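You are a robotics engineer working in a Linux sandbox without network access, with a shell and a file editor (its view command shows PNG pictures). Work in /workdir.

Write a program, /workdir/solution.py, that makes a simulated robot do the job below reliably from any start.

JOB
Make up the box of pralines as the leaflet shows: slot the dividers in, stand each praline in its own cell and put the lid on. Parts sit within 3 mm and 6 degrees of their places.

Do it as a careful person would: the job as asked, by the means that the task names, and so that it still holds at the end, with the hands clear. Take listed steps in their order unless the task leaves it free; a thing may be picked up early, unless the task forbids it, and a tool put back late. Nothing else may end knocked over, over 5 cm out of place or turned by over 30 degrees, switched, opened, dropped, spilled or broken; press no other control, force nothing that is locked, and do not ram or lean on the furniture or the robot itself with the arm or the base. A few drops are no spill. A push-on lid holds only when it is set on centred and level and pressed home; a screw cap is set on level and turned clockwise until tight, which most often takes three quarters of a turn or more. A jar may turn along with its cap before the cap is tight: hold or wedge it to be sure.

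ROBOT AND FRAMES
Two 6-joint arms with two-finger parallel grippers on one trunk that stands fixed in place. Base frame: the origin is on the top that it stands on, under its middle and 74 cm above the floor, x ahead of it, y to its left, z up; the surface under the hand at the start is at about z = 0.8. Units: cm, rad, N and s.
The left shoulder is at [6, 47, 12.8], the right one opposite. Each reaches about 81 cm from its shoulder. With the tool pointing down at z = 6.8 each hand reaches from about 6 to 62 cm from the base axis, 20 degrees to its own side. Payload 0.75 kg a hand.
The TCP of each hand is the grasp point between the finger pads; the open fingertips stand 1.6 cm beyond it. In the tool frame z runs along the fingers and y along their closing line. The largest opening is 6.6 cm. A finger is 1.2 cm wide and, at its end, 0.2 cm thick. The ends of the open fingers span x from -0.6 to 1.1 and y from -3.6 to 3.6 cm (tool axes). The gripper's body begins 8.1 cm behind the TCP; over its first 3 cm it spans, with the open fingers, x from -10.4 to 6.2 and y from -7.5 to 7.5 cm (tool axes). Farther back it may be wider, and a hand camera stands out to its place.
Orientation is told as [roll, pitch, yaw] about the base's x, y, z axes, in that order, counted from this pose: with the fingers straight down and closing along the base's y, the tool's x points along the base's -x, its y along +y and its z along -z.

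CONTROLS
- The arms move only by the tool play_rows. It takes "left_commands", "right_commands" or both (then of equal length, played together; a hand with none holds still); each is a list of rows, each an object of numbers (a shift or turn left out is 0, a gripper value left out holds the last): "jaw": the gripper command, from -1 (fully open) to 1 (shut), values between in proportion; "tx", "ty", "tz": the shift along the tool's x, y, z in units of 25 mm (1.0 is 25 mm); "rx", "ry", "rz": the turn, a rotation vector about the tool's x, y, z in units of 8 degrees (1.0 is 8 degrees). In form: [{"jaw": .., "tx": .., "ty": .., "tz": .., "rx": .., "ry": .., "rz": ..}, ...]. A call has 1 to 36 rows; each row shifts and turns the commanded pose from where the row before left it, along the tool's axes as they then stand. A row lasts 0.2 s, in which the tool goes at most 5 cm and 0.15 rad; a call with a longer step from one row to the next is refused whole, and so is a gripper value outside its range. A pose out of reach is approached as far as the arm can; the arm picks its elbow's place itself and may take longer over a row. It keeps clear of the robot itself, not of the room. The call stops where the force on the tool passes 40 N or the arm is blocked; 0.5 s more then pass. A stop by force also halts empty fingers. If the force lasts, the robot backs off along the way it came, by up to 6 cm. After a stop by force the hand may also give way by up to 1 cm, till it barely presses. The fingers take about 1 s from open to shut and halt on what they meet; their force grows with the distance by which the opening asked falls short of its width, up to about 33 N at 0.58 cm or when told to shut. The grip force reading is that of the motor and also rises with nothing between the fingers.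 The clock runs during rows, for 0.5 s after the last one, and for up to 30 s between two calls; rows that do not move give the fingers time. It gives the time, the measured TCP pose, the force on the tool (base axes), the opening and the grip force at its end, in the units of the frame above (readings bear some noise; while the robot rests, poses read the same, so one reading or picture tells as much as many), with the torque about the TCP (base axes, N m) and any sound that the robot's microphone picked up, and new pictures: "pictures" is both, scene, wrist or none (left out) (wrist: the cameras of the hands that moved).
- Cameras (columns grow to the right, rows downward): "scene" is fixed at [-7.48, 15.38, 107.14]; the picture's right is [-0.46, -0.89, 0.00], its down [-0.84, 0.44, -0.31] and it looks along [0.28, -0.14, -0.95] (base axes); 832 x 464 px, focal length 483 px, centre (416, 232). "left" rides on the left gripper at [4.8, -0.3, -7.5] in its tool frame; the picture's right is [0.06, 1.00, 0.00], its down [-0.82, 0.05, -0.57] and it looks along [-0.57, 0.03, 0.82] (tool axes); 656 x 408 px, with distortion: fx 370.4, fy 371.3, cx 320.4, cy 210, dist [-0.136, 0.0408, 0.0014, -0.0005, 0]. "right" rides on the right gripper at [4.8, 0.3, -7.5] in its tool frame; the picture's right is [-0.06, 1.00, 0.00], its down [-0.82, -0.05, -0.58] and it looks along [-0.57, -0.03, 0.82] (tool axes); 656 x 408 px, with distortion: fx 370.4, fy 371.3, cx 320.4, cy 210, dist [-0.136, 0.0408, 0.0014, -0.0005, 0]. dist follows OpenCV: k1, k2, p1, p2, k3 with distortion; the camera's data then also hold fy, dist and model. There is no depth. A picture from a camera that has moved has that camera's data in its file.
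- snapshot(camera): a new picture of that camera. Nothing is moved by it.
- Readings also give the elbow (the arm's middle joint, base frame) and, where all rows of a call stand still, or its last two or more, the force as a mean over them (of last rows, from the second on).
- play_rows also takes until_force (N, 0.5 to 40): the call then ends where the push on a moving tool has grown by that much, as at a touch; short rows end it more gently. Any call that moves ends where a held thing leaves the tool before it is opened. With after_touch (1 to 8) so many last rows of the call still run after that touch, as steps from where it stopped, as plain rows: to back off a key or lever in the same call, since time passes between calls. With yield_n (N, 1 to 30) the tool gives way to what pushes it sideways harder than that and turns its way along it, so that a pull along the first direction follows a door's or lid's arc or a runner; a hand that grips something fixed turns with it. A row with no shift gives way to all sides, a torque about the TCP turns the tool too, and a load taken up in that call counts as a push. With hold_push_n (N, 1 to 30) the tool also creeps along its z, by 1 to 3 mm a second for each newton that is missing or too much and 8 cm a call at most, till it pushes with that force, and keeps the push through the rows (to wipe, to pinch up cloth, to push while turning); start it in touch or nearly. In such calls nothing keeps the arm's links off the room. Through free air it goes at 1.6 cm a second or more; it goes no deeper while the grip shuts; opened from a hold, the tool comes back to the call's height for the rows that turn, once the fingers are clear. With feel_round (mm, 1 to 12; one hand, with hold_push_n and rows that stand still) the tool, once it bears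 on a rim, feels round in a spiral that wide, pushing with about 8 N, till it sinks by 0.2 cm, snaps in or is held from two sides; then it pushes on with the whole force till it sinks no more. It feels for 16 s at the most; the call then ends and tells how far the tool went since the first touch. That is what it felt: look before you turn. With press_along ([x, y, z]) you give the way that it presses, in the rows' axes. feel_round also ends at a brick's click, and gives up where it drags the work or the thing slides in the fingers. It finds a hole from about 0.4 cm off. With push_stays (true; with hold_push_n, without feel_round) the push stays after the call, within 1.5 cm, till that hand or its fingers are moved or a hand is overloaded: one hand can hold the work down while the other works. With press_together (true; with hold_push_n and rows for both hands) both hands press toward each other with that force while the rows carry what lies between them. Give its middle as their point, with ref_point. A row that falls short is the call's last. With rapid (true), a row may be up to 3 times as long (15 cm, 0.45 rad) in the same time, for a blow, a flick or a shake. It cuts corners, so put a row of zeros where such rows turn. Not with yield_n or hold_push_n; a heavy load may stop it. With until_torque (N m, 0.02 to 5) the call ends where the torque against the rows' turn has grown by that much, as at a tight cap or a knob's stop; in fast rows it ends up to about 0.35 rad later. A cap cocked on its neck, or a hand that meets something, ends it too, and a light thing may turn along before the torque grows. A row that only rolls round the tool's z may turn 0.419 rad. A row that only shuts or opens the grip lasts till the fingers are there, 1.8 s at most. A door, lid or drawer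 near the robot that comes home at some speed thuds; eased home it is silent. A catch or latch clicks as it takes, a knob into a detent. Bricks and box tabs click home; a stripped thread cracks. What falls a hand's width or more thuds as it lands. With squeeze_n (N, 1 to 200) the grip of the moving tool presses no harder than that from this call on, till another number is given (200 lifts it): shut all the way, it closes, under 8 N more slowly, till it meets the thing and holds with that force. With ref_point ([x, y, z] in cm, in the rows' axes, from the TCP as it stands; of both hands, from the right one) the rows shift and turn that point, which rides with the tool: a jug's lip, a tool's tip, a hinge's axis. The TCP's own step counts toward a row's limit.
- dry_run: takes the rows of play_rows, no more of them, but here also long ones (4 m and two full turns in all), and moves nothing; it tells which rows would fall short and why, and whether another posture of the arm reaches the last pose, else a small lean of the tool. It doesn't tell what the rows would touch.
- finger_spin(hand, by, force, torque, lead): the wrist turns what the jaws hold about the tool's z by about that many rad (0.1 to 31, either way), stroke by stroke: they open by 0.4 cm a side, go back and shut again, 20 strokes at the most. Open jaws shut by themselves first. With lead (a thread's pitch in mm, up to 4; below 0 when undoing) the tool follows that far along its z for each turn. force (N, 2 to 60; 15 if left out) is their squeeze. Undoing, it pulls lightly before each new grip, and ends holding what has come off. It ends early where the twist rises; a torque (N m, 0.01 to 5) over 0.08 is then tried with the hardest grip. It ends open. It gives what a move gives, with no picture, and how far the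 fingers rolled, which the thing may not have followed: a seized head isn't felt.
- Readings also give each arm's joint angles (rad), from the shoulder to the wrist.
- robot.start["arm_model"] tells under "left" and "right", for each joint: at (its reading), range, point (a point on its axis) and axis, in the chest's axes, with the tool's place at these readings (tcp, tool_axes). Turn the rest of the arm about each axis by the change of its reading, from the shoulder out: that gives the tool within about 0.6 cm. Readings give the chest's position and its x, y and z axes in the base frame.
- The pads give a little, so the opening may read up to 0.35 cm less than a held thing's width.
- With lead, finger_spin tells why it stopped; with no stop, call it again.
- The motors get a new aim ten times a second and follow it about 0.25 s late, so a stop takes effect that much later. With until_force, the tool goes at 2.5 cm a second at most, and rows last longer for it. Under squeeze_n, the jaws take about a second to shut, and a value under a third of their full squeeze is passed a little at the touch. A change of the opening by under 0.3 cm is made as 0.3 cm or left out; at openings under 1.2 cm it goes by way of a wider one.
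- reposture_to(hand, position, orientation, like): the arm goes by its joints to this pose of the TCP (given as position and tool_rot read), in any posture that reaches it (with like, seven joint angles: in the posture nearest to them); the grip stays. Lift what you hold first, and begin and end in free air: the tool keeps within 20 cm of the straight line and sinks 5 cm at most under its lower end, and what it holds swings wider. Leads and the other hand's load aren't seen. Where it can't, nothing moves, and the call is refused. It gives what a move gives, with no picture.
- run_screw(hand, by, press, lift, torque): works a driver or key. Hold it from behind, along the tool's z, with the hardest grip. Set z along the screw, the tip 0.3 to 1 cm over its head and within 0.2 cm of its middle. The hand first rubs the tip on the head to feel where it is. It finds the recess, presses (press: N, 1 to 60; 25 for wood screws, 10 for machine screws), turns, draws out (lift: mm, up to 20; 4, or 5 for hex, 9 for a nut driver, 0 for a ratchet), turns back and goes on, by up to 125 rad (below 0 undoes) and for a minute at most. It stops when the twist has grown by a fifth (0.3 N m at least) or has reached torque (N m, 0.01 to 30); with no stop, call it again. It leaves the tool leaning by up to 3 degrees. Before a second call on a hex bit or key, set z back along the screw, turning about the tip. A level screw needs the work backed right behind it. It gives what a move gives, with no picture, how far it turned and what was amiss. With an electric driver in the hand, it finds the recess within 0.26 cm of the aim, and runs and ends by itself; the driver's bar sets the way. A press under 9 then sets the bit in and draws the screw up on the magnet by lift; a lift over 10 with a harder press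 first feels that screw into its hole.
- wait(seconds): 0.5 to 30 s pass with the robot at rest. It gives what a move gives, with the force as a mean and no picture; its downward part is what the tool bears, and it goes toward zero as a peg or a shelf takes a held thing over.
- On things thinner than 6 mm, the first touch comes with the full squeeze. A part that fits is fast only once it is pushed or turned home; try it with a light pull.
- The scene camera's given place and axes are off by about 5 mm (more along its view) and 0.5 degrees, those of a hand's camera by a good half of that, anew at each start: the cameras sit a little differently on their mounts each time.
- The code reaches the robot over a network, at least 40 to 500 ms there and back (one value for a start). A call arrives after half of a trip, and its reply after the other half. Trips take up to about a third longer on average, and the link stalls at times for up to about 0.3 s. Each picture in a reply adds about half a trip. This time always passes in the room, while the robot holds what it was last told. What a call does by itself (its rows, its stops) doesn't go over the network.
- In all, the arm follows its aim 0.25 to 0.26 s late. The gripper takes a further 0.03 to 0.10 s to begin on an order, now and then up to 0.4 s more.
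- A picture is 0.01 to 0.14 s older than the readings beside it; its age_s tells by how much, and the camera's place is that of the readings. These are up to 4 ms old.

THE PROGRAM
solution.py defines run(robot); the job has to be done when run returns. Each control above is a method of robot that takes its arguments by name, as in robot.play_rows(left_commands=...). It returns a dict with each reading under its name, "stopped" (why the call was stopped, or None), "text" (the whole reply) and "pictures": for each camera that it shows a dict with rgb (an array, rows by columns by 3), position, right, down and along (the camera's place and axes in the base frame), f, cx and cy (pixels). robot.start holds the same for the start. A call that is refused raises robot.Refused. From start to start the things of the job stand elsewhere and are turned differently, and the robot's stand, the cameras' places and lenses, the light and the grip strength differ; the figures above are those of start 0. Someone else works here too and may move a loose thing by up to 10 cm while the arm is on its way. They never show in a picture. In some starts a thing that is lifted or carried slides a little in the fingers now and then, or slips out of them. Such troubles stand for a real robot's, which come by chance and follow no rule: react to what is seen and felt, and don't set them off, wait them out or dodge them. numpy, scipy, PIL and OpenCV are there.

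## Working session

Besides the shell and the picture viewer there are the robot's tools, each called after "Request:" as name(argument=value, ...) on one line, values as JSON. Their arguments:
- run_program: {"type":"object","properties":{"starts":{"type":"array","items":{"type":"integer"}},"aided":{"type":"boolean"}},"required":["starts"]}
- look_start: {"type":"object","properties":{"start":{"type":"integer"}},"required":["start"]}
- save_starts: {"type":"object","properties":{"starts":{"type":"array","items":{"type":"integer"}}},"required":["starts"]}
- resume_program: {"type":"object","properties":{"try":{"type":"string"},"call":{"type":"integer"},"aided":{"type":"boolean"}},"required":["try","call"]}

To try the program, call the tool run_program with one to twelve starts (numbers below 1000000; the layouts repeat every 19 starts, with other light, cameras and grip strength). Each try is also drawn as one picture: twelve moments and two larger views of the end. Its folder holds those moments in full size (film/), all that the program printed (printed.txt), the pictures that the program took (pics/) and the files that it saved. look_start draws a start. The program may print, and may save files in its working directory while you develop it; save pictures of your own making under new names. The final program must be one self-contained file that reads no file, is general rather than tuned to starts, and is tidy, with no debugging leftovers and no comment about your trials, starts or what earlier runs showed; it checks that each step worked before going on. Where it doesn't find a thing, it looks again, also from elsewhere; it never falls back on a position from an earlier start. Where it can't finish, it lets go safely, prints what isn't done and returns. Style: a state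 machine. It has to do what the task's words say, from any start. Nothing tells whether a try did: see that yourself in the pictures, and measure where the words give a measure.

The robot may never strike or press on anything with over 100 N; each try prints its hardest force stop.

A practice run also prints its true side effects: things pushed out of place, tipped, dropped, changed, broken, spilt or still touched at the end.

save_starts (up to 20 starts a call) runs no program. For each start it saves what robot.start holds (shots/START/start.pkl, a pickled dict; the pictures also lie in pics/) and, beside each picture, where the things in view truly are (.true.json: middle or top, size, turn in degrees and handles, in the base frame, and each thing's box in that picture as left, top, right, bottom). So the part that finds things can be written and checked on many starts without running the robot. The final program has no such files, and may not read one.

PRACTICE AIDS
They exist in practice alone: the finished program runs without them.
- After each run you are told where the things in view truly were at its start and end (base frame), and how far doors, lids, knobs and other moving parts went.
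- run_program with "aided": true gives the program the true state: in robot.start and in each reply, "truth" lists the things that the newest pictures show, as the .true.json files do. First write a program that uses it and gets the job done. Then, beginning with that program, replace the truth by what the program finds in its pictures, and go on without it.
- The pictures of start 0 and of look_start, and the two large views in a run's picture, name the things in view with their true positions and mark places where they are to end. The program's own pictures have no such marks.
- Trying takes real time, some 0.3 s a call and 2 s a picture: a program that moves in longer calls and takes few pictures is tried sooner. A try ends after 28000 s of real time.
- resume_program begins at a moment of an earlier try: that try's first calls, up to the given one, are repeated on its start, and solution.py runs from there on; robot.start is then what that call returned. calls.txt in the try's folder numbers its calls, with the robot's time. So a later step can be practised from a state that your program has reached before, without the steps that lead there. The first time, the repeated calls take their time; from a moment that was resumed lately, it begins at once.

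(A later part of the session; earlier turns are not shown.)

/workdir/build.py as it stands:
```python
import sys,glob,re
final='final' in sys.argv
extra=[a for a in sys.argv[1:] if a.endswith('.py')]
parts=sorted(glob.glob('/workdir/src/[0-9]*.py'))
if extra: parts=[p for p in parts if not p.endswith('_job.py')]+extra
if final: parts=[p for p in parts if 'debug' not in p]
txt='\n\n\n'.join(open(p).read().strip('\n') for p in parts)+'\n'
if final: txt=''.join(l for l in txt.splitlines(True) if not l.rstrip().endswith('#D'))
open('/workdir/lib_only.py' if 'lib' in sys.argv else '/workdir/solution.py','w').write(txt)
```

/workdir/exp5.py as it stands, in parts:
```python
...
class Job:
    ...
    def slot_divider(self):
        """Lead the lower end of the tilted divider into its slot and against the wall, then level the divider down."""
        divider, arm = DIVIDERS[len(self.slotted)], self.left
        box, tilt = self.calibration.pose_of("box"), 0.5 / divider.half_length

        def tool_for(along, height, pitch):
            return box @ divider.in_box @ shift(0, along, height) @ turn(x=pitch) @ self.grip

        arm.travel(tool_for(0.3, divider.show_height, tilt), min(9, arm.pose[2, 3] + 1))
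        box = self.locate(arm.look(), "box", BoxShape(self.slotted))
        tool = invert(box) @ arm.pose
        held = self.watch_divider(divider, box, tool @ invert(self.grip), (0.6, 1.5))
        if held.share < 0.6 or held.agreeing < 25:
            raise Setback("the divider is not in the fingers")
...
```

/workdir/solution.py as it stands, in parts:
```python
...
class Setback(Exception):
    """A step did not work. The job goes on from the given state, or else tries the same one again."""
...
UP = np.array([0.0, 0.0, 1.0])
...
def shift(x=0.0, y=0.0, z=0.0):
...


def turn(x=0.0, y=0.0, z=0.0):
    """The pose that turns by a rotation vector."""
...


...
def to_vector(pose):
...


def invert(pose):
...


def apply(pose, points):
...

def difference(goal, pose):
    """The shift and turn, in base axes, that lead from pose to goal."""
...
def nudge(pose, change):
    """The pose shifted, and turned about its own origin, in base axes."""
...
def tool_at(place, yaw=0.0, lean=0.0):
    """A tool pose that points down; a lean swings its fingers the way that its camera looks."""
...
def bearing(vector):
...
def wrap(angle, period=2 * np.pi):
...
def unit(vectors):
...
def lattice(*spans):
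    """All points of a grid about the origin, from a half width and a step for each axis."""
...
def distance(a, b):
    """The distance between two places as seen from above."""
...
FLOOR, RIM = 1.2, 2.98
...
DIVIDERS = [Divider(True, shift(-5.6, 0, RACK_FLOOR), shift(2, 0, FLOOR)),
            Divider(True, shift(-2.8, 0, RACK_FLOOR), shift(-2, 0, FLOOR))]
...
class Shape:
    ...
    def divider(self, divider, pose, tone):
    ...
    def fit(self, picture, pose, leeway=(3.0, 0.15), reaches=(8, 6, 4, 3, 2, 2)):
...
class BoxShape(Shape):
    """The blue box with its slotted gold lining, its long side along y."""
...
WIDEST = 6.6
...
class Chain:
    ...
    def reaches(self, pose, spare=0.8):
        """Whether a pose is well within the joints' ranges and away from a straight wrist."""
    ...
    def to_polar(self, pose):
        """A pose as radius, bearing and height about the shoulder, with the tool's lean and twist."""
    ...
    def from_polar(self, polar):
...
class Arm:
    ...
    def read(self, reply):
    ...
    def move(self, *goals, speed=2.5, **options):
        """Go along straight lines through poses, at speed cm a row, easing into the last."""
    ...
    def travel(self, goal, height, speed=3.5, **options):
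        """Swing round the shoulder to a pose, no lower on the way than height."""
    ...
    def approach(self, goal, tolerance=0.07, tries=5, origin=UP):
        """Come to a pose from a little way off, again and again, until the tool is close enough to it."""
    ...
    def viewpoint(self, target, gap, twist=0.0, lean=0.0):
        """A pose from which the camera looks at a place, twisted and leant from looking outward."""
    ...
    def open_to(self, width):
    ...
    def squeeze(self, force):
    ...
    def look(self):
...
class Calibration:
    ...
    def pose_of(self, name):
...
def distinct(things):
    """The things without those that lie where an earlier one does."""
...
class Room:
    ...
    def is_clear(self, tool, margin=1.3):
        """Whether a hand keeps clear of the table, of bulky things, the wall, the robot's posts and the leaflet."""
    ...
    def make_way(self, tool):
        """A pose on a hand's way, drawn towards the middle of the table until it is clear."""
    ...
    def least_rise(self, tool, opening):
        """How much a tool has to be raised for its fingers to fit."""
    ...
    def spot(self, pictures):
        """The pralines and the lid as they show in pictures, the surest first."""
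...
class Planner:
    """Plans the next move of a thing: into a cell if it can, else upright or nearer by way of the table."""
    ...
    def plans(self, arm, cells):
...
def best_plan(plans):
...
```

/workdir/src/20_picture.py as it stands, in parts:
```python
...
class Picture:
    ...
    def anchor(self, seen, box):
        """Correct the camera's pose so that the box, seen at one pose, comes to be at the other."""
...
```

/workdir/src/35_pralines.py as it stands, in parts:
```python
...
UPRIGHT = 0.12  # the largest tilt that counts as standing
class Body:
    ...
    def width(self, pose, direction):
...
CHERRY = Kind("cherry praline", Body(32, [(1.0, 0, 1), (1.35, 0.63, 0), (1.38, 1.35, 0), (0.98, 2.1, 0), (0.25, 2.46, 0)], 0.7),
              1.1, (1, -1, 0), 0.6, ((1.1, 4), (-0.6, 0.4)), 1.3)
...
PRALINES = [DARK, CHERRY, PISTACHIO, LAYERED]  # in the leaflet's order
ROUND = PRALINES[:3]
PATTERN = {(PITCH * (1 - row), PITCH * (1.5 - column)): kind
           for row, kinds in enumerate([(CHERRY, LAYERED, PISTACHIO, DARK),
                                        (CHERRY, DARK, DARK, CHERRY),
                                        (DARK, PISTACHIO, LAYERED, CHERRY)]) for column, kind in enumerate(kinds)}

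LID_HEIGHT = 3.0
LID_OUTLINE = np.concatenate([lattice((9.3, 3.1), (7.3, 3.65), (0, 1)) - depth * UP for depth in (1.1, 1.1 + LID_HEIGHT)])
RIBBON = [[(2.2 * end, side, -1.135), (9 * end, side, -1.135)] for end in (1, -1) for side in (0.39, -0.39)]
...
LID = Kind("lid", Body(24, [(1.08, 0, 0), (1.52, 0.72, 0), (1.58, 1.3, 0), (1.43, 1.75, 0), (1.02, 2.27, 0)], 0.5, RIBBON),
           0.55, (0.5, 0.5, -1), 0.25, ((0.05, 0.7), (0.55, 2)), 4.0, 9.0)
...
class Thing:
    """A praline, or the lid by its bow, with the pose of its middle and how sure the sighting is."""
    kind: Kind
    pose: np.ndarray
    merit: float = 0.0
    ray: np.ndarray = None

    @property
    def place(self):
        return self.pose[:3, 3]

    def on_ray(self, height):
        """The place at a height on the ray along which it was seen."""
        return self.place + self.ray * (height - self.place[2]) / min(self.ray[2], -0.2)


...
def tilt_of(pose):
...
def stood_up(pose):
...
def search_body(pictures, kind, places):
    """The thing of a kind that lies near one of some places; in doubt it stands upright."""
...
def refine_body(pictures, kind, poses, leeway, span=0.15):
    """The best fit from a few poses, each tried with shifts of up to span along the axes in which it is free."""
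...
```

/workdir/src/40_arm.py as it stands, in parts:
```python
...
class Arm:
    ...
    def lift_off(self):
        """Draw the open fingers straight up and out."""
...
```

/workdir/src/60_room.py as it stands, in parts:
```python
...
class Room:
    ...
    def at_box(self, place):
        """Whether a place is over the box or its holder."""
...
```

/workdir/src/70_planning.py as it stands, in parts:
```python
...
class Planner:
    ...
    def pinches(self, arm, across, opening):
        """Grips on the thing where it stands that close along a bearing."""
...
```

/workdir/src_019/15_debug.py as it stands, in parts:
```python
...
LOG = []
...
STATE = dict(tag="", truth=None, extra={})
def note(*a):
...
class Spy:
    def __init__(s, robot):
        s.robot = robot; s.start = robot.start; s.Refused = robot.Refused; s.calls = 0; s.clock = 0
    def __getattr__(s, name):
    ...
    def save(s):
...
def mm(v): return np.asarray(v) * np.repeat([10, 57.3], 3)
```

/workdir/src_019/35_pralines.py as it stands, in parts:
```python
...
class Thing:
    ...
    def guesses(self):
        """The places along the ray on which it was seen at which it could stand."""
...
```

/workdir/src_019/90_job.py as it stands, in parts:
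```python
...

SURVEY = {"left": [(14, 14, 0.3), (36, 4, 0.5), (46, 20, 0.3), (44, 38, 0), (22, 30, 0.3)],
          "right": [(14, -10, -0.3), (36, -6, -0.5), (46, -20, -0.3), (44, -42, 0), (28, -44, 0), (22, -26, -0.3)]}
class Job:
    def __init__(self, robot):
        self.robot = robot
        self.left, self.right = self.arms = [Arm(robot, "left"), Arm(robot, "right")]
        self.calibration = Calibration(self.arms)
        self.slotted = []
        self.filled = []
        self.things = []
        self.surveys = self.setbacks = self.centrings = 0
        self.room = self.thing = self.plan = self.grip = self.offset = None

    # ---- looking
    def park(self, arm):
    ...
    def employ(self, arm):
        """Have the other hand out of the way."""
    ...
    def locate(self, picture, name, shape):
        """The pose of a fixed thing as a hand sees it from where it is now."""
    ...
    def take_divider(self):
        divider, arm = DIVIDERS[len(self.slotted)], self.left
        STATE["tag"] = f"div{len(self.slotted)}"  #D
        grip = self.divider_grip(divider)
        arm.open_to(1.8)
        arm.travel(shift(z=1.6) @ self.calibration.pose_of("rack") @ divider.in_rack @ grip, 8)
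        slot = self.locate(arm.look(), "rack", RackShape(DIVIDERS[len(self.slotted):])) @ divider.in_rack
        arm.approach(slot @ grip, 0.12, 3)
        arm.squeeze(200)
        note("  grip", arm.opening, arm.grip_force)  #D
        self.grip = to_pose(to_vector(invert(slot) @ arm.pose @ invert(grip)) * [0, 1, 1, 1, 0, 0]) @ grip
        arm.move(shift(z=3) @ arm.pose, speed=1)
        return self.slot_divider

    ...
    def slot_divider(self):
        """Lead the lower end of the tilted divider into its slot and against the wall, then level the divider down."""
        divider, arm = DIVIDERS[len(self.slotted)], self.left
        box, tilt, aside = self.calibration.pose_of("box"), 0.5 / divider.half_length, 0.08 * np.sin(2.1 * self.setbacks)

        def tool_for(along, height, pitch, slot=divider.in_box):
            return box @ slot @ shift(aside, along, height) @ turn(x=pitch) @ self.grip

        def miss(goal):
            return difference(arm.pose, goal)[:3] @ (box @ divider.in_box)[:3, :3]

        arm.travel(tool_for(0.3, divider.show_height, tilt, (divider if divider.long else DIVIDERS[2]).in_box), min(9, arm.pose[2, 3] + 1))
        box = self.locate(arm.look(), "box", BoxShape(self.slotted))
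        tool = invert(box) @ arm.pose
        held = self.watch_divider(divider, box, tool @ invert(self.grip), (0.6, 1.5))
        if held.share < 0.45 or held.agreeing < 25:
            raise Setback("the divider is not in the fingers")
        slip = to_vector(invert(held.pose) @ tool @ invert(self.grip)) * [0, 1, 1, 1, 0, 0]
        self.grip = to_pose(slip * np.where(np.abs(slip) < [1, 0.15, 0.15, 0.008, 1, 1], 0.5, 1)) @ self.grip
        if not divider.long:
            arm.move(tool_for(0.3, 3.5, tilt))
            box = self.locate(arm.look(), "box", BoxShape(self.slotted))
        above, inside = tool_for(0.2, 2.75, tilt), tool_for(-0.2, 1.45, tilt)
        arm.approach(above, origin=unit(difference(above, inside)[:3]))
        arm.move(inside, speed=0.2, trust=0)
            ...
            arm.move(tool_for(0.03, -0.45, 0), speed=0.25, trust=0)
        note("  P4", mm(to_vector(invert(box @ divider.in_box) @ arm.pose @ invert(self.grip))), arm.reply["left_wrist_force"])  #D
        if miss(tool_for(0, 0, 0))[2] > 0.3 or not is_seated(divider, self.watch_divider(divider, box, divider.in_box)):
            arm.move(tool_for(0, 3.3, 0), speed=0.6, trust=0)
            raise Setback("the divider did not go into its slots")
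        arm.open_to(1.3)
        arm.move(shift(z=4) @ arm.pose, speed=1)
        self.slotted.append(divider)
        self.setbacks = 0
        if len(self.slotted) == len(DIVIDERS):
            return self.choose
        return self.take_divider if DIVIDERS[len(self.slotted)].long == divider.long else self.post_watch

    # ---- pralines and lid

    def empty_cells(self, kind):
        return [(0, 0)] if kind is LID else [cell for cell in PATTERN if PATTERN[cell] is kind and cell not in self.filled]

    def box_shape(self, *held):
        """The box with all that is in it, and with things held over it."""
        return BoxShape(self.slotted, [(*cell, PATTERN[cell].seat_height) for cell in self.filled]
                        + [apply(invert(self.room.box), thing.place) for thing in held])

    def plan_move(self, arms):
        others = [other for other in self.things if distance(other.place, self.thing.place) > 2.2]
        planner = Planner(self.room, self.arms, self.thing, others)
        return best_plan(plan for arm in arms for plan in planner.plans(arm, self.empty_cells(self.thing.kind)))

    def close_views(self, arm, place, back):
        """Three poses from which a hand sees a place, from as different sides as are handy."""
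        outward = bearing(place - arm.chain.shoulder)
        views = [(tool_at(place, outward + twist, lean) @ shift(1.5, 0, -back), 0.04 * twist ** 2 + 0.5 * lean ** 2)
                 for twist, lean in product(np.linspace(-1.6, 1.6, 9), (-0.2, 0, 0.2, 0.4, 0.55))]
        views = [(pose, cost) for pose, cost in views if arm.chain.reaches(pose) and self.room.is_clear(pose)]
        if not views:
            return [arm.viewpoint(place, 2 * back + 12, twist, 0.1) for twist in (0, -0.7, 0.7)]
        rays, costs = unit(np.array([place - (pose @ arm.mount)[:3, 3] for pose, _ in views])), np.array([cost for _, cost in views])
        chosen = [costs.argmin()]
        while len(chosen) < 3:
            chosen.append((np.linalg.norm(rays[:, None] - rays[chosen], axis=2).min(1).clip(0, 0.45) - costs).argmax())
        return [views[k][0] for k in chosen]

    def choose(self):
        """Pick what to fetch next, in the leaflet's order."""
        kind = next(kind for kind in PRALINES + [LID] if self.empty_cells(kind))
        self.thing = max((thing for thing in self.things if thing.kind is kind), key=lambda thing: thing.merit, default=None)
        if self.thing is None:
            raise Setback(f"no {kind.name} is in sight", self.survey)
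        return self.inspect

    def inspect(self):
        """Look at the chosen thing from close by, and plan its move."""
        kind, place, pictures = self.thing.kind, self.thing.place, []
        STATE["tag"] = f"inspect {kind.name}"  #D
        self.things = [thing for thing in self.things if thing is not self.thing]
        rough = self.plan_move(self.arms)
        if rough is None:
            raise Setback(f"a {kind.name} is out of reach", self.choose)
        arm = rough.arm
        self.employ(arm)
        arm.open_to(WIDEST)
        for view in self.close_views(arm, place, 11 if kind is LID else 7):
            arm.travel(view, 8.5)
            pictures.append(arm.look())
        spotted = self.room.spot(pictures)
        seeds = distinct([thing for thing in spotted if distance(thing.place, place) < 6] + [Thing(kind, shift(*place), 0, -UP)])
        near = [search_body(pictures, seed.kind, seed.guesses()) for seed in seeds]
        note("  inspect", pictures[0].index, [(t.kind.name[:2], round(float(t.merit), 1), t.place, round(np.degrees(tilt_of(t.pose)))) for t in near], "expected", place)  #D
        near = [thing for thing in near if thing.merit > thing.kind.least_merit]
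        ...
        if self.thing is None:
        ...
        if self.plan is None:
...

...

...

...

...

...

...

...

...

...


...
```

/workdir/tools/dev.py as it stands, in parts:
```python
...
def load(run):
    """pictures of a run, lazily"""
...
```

```bash
cd /workdir && python - <<'E'
p='/workdir/src/90_job.py';s=open(p).read()
head,rest=s.split('    # ---- pralines and lid\n')
def sub(a,b):
    global head
    assert head.count(a)==1,a
    head=head.replace(a,b)
sub('''SURVEY = {''','''PATIENCE = 24  # so many setbacks without progress end the job
SURE = 1000  # the merit of a thing whose place is known
SURVEY = {''')
sub('''        self.slotted = []
        self.filled = []
        self.things = []
        self.surveys = self.setbacks = self.centrings = 0
        self.room = self.thing = self.plan = self.grip = self.offset = None
''','''        self.slotted, self.filled, self.unchecked, self.askew, self.things = [], [], [], [], []
        self.box_checked, self.lid_fell, self.lid_on = True, False, False
        self.surveys = self.setbacks = self.centrings = 0
        self.room = self.pictures = self.thing = self.plan = self.grip = self.lid_home = None

    def progress(self):
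        return len(self.slotted) + len(self.filled) - len(self.unchecked)
''')
sub('''        self.setbacks = 0
        if len(self.slotted) == len(DIVIDERS):''','''        if len(self.slotted) == len(DIVIDERS):''')
sub('''        box, tilt, aside = self.calibration.pose_of("box"), 0.5 / divider.half_length, 0.08 * np.sin(2.1 * self.setbacks)
''','''        box, tilt = self.calibration.pose_of("box"), 0.5 / divider.half_length
        aside = min(0.08 + 0.015 * self.setbacks, 0.18) * np.sin(2.4 * self.setbacks)
''')
sub('''            raise Setback("the divider is not in the fingers")''','''            raise Setback("the divider does not show in the fingers", self.take_divider if arm.opening < 0.04 else None)''')
sub('''        arm.approach(slot @ grip, 0.12, 3)''','''        arm.approach(slot @ grip, 0.12, 3, UP)''')
body='''    # ---- pralines and lid

    def seat(self, cell):
        """The pose of what belongs in a cell, or of the lid."""
        if cell == ON_TOP:
            return self.room.box @ shift(z=LID.seat_height) @ turn(z=np.pi / 2)
        return self.room.box @ shift(*cell, PATTERN[cell].seat_height)

    def free_seats(self, kind):
        """Where a thing of a kind is wanted, by cell. A lid that has fallen is first laid flat where it came from."""
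        if kind is LID:
            return {None: self.lid_home} if self.lid_fell else {ON_TOP: self.seat(ON_TOP)}
        return {cell: self.seat(cell) for cell in PATTERN if PATTERN[cell] is kind and cell not in self.filled}

    def seated(self):
        return [Thing(PATTERN[cell], self.seat(cell)) for cell in self.filled]

    def fill(self, cell):
        self.filled.append(cell)
        self.unchecked.append(cell)
        self.box_checked &= len(self.filled) < len(PATTERN)

    def see_box(self, picture, *held):
        """The box as it shows in a picture, with all that is in it and with things held over it."""
        pralines = [apply(invert(self.room.box), thing.place) for thing in self.seated() + list(held)]
        return self.locate(picture, "box", BoxShape(self.slotted, pralines))

    def look_at(self, arm, place):
        """A picture of a place; at the box it is anchored to the box."""
        picture = arm.look()
        if self.room.at_box(place):
            picture.anchor(self.see_box(picture), self.room.box)
            LOG[-1]["anchor"] = picture.box, picture.correction  #D
        return picture

    def close_views(self, arm, place, back):
        """Three poses from which a hand sees a place, from as different sides as are handy."""
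        outward = bearing(place - arm.chain.shoulder)
        views = [(tool_at(place, outward + twist, lean) @ shift(back - 5.5, 0, -back), 0.04 * twist ** 2 + 0.5 * lean ** 2)
                 for twist, lean in product(np.linspace(-1.6, 1.6, 9), (-0.2, 0, 0.2, 0.4, 0.55))]
        views = [(pose, cost) for pose, cost in views if arm.chain.reaches(pose) and self.room.is_clear(pose)]
        if not views:
            return [arm.viewpoint(place, 2 * back + 12, twist, 0.1) for twist in (0, -0.7, 0.7)]
        rays, costs = unit(np.array([place - (pose @ arm.mount)[:3, 3] for pose, _ in views])), np.array([cost for _, cost in views])
        chosen = [costs.argmin()]
        while len(chosen) < 3:
            chosen.append((np.linalg.norm(rays[:, None] - rays[chosen], axis=2).min(1).clip(0, 0.45) - costs).argmax())
        return [views[k][0] for k in chosen]

    def study(self, place, back=7, arm=None):
        """Three pictures of a place from close by, with the hand last used unless the other is much nearer."""
        arm = arm or min(self.arms, key=lambda arm: distance(arm.chain.shoulder, place) - 20 * (arm is self.plan.arm))
        self.employ(arm)
        arm.open_to(WIDEST)
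        pictures = []
        for view in self.close_views(arm, place, back):
            arm.travel(view, 8.5 + 3 * self.lid_fell)
            pictures.append(self.look_at(arm, place))
        return pictures

    def confirm(self, pictures, spotted):
        """The loose things that are truly where some were spotted."""
        found = [search_body(pictures, thing.kind, self.room.guesses(thing)) for thing in distinct(spotted)]
        note("  confirm", pictures[0].index, [(t.kind.name[:2], round(float(t.merit), 1), t.place, round(np.degrees(tilt_of(t.pose)))) for t in found])  #D
        return [thing for thing in found if thing.merit > thing.kind.least_merit and thing.place[2] > 0.6
                and all(np.linalg.norm(thing.place - other.place) > 1.5 for other in self.seated())]

    def plan_move(self, arms):
        others = [other for other in self.things if distance(other.place, self.thing.place) > 2.2]
        planner = Planner(self.room, self.arms, self.thing, others)
        return best_plan(plan for arm in arms for plan in planner.plans(arm, self.free_seats(self.thing.kind)))

    def choose(self):
        """Check the box wherever there is doubt; else pick what to fetch next, in the leaflet's order."""
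        if not self.lid_fell and (self.unchecked or not self.box_checked):
            return self.check_cell if self.unchecked else self.check_box
        kind = LID if self.lid_fell else next(kind for kind in PRALINES + [LID] if self.free_seats(kind))
        self.thing = max((thing for thing in self.things if thing.kind is kind), key=lambda thing: thing.merit, default=None)
        if self.thing is None:
            raise Setback(f"no {kind.name} is in sight", self.survey)
        return self.inspect

    def inspect(self):
        """Look at the chosen thing from close by, and plan its move."""
        kind, place = self.thing.kind, self.thing.place
        STATE["tag"] = f"inspect {kind.name}"  #D
        self.things = [thing for thing in self.things if thing is not self.thing]
        rough = self.plan_move(self.arms)
        if rough is None:
            raise Setback(f"a {kind.name} is out of reach", self.choose)
        arm = rough.arm
        pictures = self.study(place, 12 if kind is LID else 7, arm)
        spotted = self.room.spot(pictures, self.seated())
        near = self.confirm(pictures, [thing for thing in spotted if distance(thing.place, place) < 6] + [Thing(kind, shift(*place))])
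        note("  expected", place)  #D
        self.thing = min((thing for thing in near if thing.kind is kind), key=lambda thing: distance(thing.place, place), default=None)
        if self.thing is None:
            self.thing = Thing(kind, shift(*place))
            arm.travel(arm.viewpoint(place, 32, 0, -0.25), 8.5)
            self.things = distinct([thing for thing in self.room.spot([arm.look()]) if distance(thing.place, place) > 2] + self.things)
            raise Setback(f"the {kind.name} is not where it was", self.choose)
        for cell, seat in self.free_seats(kind).items():
            if cell in PATTERN and stands_in(self.thing, seat):
                self.fill(cell)
                return self.choose
        self.things = distinct([self.thing] + near + self.things + [thing for thing in spotted if not self.room.at_box(thing.place)])
        plan = self.plan_move([arm]) or self.plan_move(self.arms)
        if plan is None:
            self.thing.merit = 0
            raise Setback(f"no way was found to move the {kind.name}", self.choose)
        self.plan = plan
        note("  plan", plan.arm.name, float(plan.cost), plan.cell, plan.goal[:3, 3], "open", float(plan.opening), np.degrees([tilt_of(plan.goal)]), [np.degrees(plan.arm.chain.to_polar(x @ plan.grip)[3:]) for x in (self.thing.pose, plan.goal)])  #D
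        return self.take

    def holds(self):
        return 1.5 < self.plan.arm.opening < 2 * self.thing.kind.body.radius + 0.6

    def take(self):
        arm, kind = self.plan.arm, self.thing.kind
        STATE["tag"] = f"take {kind.name}"  #D
        self.employ(arm)
        arm.open_to(self.plan.opening)
        arm.travel(shift(z=3) @ self.thing.pose @ self.plan.grip, 7.5)
        picture = self.look_at(arm, self.thing.place)
        seen = refine_body([picture], kind, [self.thing.pose], (0.3, 0.3, 0.05, 0.002, 0.002, 0.002 if kind in ROUND else 0.05))
        note("  before", len(LOG) - 1, float(seen.merit), mm(difference(seen.pose, self.thing.pose)))  #D
        LOG[-1]["extra"] = dict(kind=kind.name, pose=seen.pose)  #D
        if seen.merit < 0.5 * kind.least_merit:
            raise Setback(f"the {kind.name} has moved", self.inspect)
        pose = invert(picture.correction) @ seen.pose
        if kind is LID and self.lid_home is None:
            self.lid_home = stood_up(pose)
        arm.approach(pose @ self.plan.grip, 0.1, 3)
        arm.squeeze(kind.squeeze)
        note("  grip", arm.opening, arm.grip_force)  #D
        if not self.holds():
            arm.open_to(self.plan.opening)
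            arm.lift_off()
            raise Setback(f"the fingers missed the {kind.name}", self.inspect)
        self.grip = invert(pose) @ arm.pose
        self.grip = self.grip @ shift(y=invert(self.grip)[1, 3])
        self.grip[:3, :3] = self.plan.grip[:3, :3]
        arm.move(shift(z=3) @ arm.pose, speed=1)
        self.things = [thing for thing in self.things if thing is not self.thing]
        self.box_checked &= kind is LID or not self.room.at_box(self.thing.place)
        return self.put_lid if kind is LID else self.put

    def hover(self, rise, height, load=()):
        """Carry the thing to some way over its goal; give a picture of it, and its pose if it has not slid."""
        arm, kind = self.plan.arm, self.thing.kind
        test_drop(self, arm, rise, height, load)  #D
        if self.holds():
            arm.travel(shift(z=rise) @ self.plan.goal @ self.grip, height, 2.2, load)
        if not self.holds():
            arm.open_to(WIDEST)
            self.box_checked, self.lid_fell = False, kind is LID
            raise Setback(f"the {kind.name} slipped out of the fingers", self.survey)
        return arm.look(), arm.pose @ invert(self.grip)

    def turn_back(self):
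        """Change the plan so that the thing is set down where it came from."""
        self.plan.goal, self.plan.cell = shift(z=0.25) @ self.thing.pose, None
        raise Setback(f"the {self.thing.kind.name} has turned in the fingers")

    def put(self):
        """Lower the praline to the table, or as deep into its cell as the fingers fit between the dividers."""
        arm, kind, cell, goal = self.plan.arm, self.thing.kind, self.plan.cell, self.plan.goal
        STATE["tag"] = f"put {kind.name}"  #D
        picture, expected = self.hover(3, 8)
        held = refine_body([picture], kind, [expected], (0.06, 0.06, 0.3, 0.002, 0.002, 0.002))
        note("  held", picture.index, float(held.merit), arm.opening, mm(difference(held.pose, expected)))  #D
        LOG[-1]["extra"] = dict(kind=kind.name, pose=held.pose)  #D
        if cell and kind is not CHERRY and tilt_of(search_body([picture], kind, [held.place]).pose) > 0.25:
            self.turn_back()
        if held.merit > 0.35 * kind.least_merit:
            self.grip = invert(held.pose) @ arm.pose
        rise = max(0.1, self.room.least_rise(goal @ self.grip, arm.opening + 0.1))
        if cell:
            goal = self.see_box(picture, held) @ invert(self.room.box) @ goal
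        arm.approach(shift(z=rise + 0.45) @ goal @ self.grip, 0.06 if cell else 0.15)
        arm.move(shift(z=rise) @ goal @ self.grip, speed=0.25, trust=0)
        note("  down", float(rise), mm(difference(arm.pose, shift(z=rise) @ goal @ self.grip))[:3], arm.reply[f"{arm.name}_wrist_force"])  #D
        peek(arm, "low")  #D
        return self.release

    def put_lid(self):
        """Lower the lid straight onto the box, or onto the table, and press it lightly."""
        arm, goal = self.plan.arm, self.plan.goal
        STATE["tag"] = "put lid"  #D
        picture, expected = self.hover(4.5, 11, apply(invert(self.grip), LID_OUTLINE))
        held = refine_body([picture], LID, [expected @ turn(z=yaw) for yaw, in lattice((0.3, 0.05))], (0.15, 0.15, 0.15, 0.03, 0.03, 0.06), 0)
        note("  held", picture.index, float(held.merit), arm.opening, mm(difference(held.pose, expected)))  #D
        LOG[-1]["extra"] = dict(kind=LID.name, pose=held.pose)  #D
        slid = difference(held.pose, expected)
        if self.plan.cell and (held.merit < LID.least_merit or np.hypot(*slid[3:5]) > 0.09):
            self.turn_back()
        if held.merit > LID.least_merit:
            self.grip = invert(nudge(expected, slid * [1, 1, 1, 0, 0, 1])) @ arm.pose
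        if self.plan.cell:
            goal = self.see_box(picture) @ invert(self.room.box) @ goal
        arm.approach(shift(z=2.6) @ goal @ self.grip, origin=1.4 * UP)
        arm.move(shift(z=-0.2) @ goal @ self.grip, speed=0.3, trust=0)
        note("  lid", mm(difference(arm.pose, goal @ self.grip)), arm.reply[f"{arm.name}_wrist_force"])  #D
        return self.release

    def release(self):
        arm, kind, cell = self.plan.arm, self.thing.kind, self.plan.cell
        arm.open_to(arm.opening + (0.34 if cell in PATTERN else 1.2))
        peek(arm, "open")  #D
        arm.lift_off()
        if cell == ON_TOP:
            return self.check_lid
        if cell:
            self.fill(cell)
        else:
            self.things.append(Thing(kind, stood_up(self.plan.goal), SURE))
            self.lid_fell = False
            self.setbacks += 1
        return self.choose

    def check_cell(self):
        """See that a praline stands upright in the middle of its cell."""
        cell = self.unchecked[-1]
        kind, seat = PATTERN[cell], self.seat(cell)
        STATE["tag"] = f"check {kind.name}"  #D
        self.thing = search_body(self.study(seat[:3, 3]), kind, [seat[:3, 3]])
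        LOG[-1]["extra"] = dict(kind=kind.name, pose=self.thing.pose, cell=cell)  #D
        note("  CELL", kind.name, cell, len(LOG) - 1, float(self.thing.merit), mm(offset_from(seat, self.thing)), np.array(STATE["rival"]))  #D
        if stands_in(self.thing, seat) and not is_centred(self.thing, seat) and self.centrings < 6:
            return self.centre
        self.unchecked.pop()
        self.centrings = 0
        if not stands_in(self.thing, seat):
            self.filled.remove(cell)
            self.box_checked = False
            raise Setback(f"a {kind.name} does not stand in its cell", self.choose)
        self.askew = [other for other in self.askew if other != cell] + [cell] * (not is_centred(self.thing, seat, 0.29))
        return self.choose

    def centre(self):
        """Push a praline into the middle of its cell by closing the fingers on its top."""
        kind, seat = self.thing.kind, self.seat(self.unchecked[-1])
        STATE["tag"] = f"centre {kind.name}"  #D
        self.centrings += 1
        offset = offset_from(seat, self.thing)
        across = bearing(seat[:3, 0]) + bearing(offset) - (0 if kind in ROUND else wrap(bearing(offset), np.pi / 2))
        opening = kind.body.width(self.thing.pose, turn(z=across)[:3, 0]) + 2 * np.hypot(*offset[:2]) + 0.4
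        planner = Planner(self.room, self.arms, Thing(kind, seat), [])
        plan = best_plan(plan for arm in self.arms for plan in planner.pinches(arm, across, opening))
        if plan is None:
            return self.check_cell
        self.plan, arm = plan, plan.arm
        rise = self.room.least_rise(seat @ plan.grip, opening)
        self.employ(arm)
        arm.open_to(opening)
        arm.travel(shift(z=3) @ seat @ plan.grip, 8)
        arm.approach(invert(self.look_at(arm, seat[:3, 3]).correction) @ shift(z=rise) @ seat @ plan.grip, 0.06)
        peek(arm, "around")  #D
        arm.squeeze(kind.squeeze)
        note("  centre", arm.name, float(rise), arm.opening, arm.grip_force)  #D
        peek(arm, "pinched")  #D
        arm.open_to(arm.opening + 0.5)
        arm.lift_off()
        return self.check_cell

    def check_box(self):
        """See that all that was put into the box is still in its place, and that nothing else has got into it."""
        STATE["tag"] = "check box"  #D
        pictures = self.study(self.room.box[:3, 3] + RIM * UP, 12)
        spotted = [thing for thing in self.room.spot(pictures, self.seated()) if thing.kind is not LID and self.room.at_box(thing.place)]
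        self.things = distinct([Thing(stray.kind, stray.pose, SURE) for stray in self.confirm(pictures, spotted)] + self.things)
        for cell in self.filled:
            seen = search_body(pictures, PATTERN[cell], [self.seat(cell)[:3, 3]])
            note("  AUDIT", PATTERN[cell].name, cell, pictures[0].index, float(seen.merit), mm(offset_from(self.seat(cell), seen)), np.array(STATE["rival"]))  #D
            if not (stands_in(seen, self.seat(cell)) and is_centred(seen, self.seat(cell), 0.24)):
                self.unchecked.append(cell)
        self.box_checked = True
        return self.choose

    def check_lid(self):
        """See that the lid is down on the box, square and in the middle."""
        STATE["tag"] = "check lid"  #D
        seat = self.seat(ON_TOP)
        lid = search_body(self.study(seat[:3, 3], 12), LID, [seat[:3, 3]])
        note("  LID", len(LOG) - 3, float(lid.merit), mm(offset_from(seat, lid)), np.array(STATE["rival"]))  #D
        if stands_in(lid, seat) and is_centred(lid, seat, 0.24) and offset_from(seat, lid)[2] < 0.25:
            self.lid_on = True
            return None
        self.lid_fell = lid.merit < LID.least_merit or distance(lid.place, seat[:3, 3]) > 1
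        self.box_checked = not self.lid_fell
        self.things = [lid]
        raise Setback("the lid does not sit on the box", self.choose)

    def finish(self):
        """Set down what is still held, clear the hands and tell what is not done."""
        for arm in self.arms:
            try:
                if arm.taken_at is not None:
                    arm.travel(shift(z=0.3) @ arm.taken_at, 11, 2.2)
                    arm.open_to(arm.opening + 0.6)
                    arm.lift_off()
                self.park(arm)
            except Setback as setback:
                print(setback)
        missing = {"dividers not slotted in": len(DIVIDERS) - len(self.slotted), "pralines not in their cells": len(PATTERN) - len(self.filled),
                   "pralines not seen to be in the middle of their cells": len(set(self.unchecked + self.askew)), "lid not on": int(not self.lid_on)}
        print("Not done: " + "; ".join(f"{what}: {count}" for what, count in missing.items() if count) if any(missing.values()) else "The box is made up.")


def is_seated(divider, fit):
    offset = to_vector(invert(divider.in_box) @ fit.pose)
    return fit.share > 0.4 and offset[2] + abs(offset[3]) * divider.half_length < 0.22


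def offset_from(seat, thing):
    """How a thing is shifted and turned from a seat, leaving out turns that make no difference to it."""
    offset = to_vector(invert(seat) @ stood_up(thing.pose))
    offset[5] = 0 if thing.kind in ROUND else wrap(offset[5], np.pi if thing.kind is LID else np.pi / 2)
    return offset


def stands_in(thing, seat):
    return (thing.merit > 0.7 * thing.kind.least_merit and tilt_of(thing.pose) < UPRIGHT
            and np.linalg.norm(thing.place - seat[:3, 3]) < 1.1)


def is_centred(thing, seat, tolerance=0.2):
    offset = offset_from(seat, thing)
    return np.hypot(*offset[:2]) < tolerance and abs(offset[5]) < 0.3 * tolerance


def run(robot):
    robot = Spy(robot)  #D
    job = Job(robot)
    state, progress = job.set_up_cameras, 0
    while state and job.setbacks < PATIENCE:
        try:
            note("STATE", state.__name__, robot.calls, robot.clock)  #D
            state = state()
        except Setback as setback:
            print("Setback:", setback)
            state = setback.state or state
            job.setbacks += 1
        if job.progress() > progress:
            progress, job.setbacks = job.progress(), 0
    job.finish()
run = saving(run)  #D
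'''
open(p,'w').write(head+body)
p='/workdir/src/35_pralines.py';s=open(p).read()
s=s.replace('''LID_HEIGHT = 3.0
''','''ON_TOP = (0, 0)  # the cell of the lid
LID_HEIGHT = 3.0
''').replace('''    ray: np.ndarray = None
''','''    ray: tuple = (0, 0, -1)
''').replace('''        return self.place + self.ray * (height''','''        return self.place + np.array(self.ray) * (height''')
open(p,'w').write(s)
p='/workdir/src/15_debug.py';s=open(p).read()
s=s.replace("s.calls = 0; s.clock = 0","s.calls = 0; s.clock = 0; STATE['spy'] = s")
s+='''def saving(run):
    def wrapped(robot):
        try: run(robot)
        finally:
            STATE["spy"].save(); note("calls", STATE["spy"].calls, "clock", STATE["spy"].clock); print(" " * 3000)
    return wrapped
PEEK, DROPS = True, 0
def peek(arm, label):
    if PEEK and STATE["truth"] is not None:
        tag = STATE["tag"]; STATE["tag"] = f"peek {label} {tag}"; arm.look(); STATE["tag"] = tag
def test_drop(job, arm, rise, height, load):
    rng = STATE.setdefault("rng", np.random.default_rng(int(abs(job.robot.start["left_position"][0]) * 1000)))
    if not DROPS or not job.holds() or not job.plan.cell or rng.random() > (0.5 if len(load) else DROPS) or STATE.get("dropped", 0) >= 3 + bool(len(load)) or STATE.get("lid dropped"): return
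    STATE["dropped"] = STATE.get("dropped", 0) + 1; STATE["lid dropped"] = bool(len(load))
    a, b = arm.pose, shift(z=rise) @ job.plan.goal @ job.grip
    share = rng.choice([1, 1, rng.uniform(0.3, 1)])
    polar = arm.chain.to_polar(a) * (1 - share) + share * arm.chain.to_polar(b); polar[2] = max(polar[2], height)
    arm.travel(job.room.make_way(shift(*rng.uniform(-1.5, 1.5, 2)) @ arm.chain.from_polar(polar), load), height, 2.2, load)
    note("  TEST DROP", job.thing.kind.name, float(share), arm.pose[:3, 3])
    arm.open_to(WIDEST)
'''
open(p,'w').write(s)
E
python build.py && python -c "import ast;ast.parse(open('/workdir/solution.py').read())" && cat > tools/t54.py <<'E'
exec(open('/workdir/tools/pral.py').read())
# lid check and in-box spotting on old pictures
for run in ('019_start40','019_start43','019_start45','019_start49','019_start44'):
    st,log,get=load(run);n=len(log);P=[get(i) for i in range(n-3,n)]
    L=open(f'/workdir/runs/{run}/printed.txt').read();import re
    g=re.findall(r'plan left \S+ \(0, 0\) \[([^\]]*)\]',L)[-1];g=np.array(g.split(),float)
    box=shift(g[0],g[1],0);pr=[(*c,PATTERN[c].seat_height) for c in PATTERN]
    for p in P:
        f=BoxShape(DIVIDERS,pr).fit(p,invert(p.pose)@box,(0.15,0.006),(6,4,3,2));print('   ',round(f.share,2),f.agreeing,mm(difference(p.pose@f.pose,box)))
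        p.anchor(p.pose@f.pose,box)
    seat=box@shift(z=LID.seat_height)@turn(z=np.pi/2);t=time.time()
    lid=search_body(P,LID,[seat[:3,3]]);print(run,round(lid.merit,1),mm(offset_from(seat,lid)),np.array(STATE['rival']),round(time.time()-t,1))
E
python tools/t54.py
```

```text
    0.53 124 [ 2.75 -3.36  1.15  0.06  0.22  0.18]
    0.49 82 [ 1.67 -0.12  1.17  0.02  0.07  0.33]
    0.53 84 [ 3.15 -1.94  0.25  0.14  0.04  0.28]
019_start40 9.7 [-1.52  0.17  2.37  0.    0.    0.04] [ 9.71 10.39  1.88] 1.5
    0.67 108 [-0.15 -0.38 -0.7  -0.13  0.14  0.96]
    0.74 131 [-0.89  0.17 -0.42  0.32  0.22  0.86]
    0.61 82 [ 0.09  0.94 -1.22  0.1   0.04  0.76]
019_start43 13.2 [-0.47 -0.45  1.84  0.    0.   -0.11] [13.19 13.42  0.81] 1.4
    0.6 150 [ 1.86 -1.61 -0.26 -0.13  0.37  0.6 ]
    0.63 98 [ 1.37 -1.47 -0.28  0.25  0.31  0.63]
    0.63 96 [ 1.29 -0.87 -0.66 -0.28  0.06  0.62]
019_start45 12.8 [-0.84 -0.55  1.92  0.    0.    0.08] [12.85 13.02  0.95] 1.4
    0.63 161 [-2.02 -0.68 -0.97  0.13  0.27  1.1 ]
    0.68 108 [-2.39 -0.96 -0.04  0.28 -0.02  1.13]
    0.56 90 [-2.49  0.75 -1.56  0.17 -0.11  0.9 ]
019_start49 12.8 [-0.8  -0.22  1.65  0.    0.    0.23] [12.79 12.9   0.5 ] 1.4
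    0.65 173 [-1.15 -1.71 -0.73  0.2  -0.36  0.34]
    0.64 121 [-1.34 -2.03 -0.01  0.09  0.11  0.23]
    0.61 85 [-1.18 -0.22 -1.27  0.27  0.07  0.17]
019_start44 3.0 [-4.96  0.21  5.15  0.    0.    6.63] [3.03 3.33 4.53] 1.4
```

```bash
cd /workdir && python - <<'E'
def sub(f,a,b,n=1):
    p='/workdir/src/'+f;s=open(p).read();assert s.count(a)==1,(f,a,s.count(a));open(p,'w').write(s.replace(a,b))
sub('35_pralines.py','LID_HEIGHT = 3.0','LID_HEIGHT = 3.15')
sub('90_job.py','offset_from(seat, lid)[2] < 0.25','offset_from(seat, lid)[2] < 0.3')
sub('90_job.py','arm.move(shift(z=-0.2) @ goal @ self.grip, speed=0.3, trust=0)','arm.move(shift(z=-0.25) @ goal @ self.grip, speed=0.3, trust=0)')
sub('90_job.py','arm.approach(shift(z=2.6) @ goal','arm.approach(shift(z=2.5) @ goal')
E
python build.py && (python -m pyflakes solution.py 2>/dev/null || true) && cat tools/t37.py | head -30
```

```text
cat: tools/t37.py: No such file or directory
```

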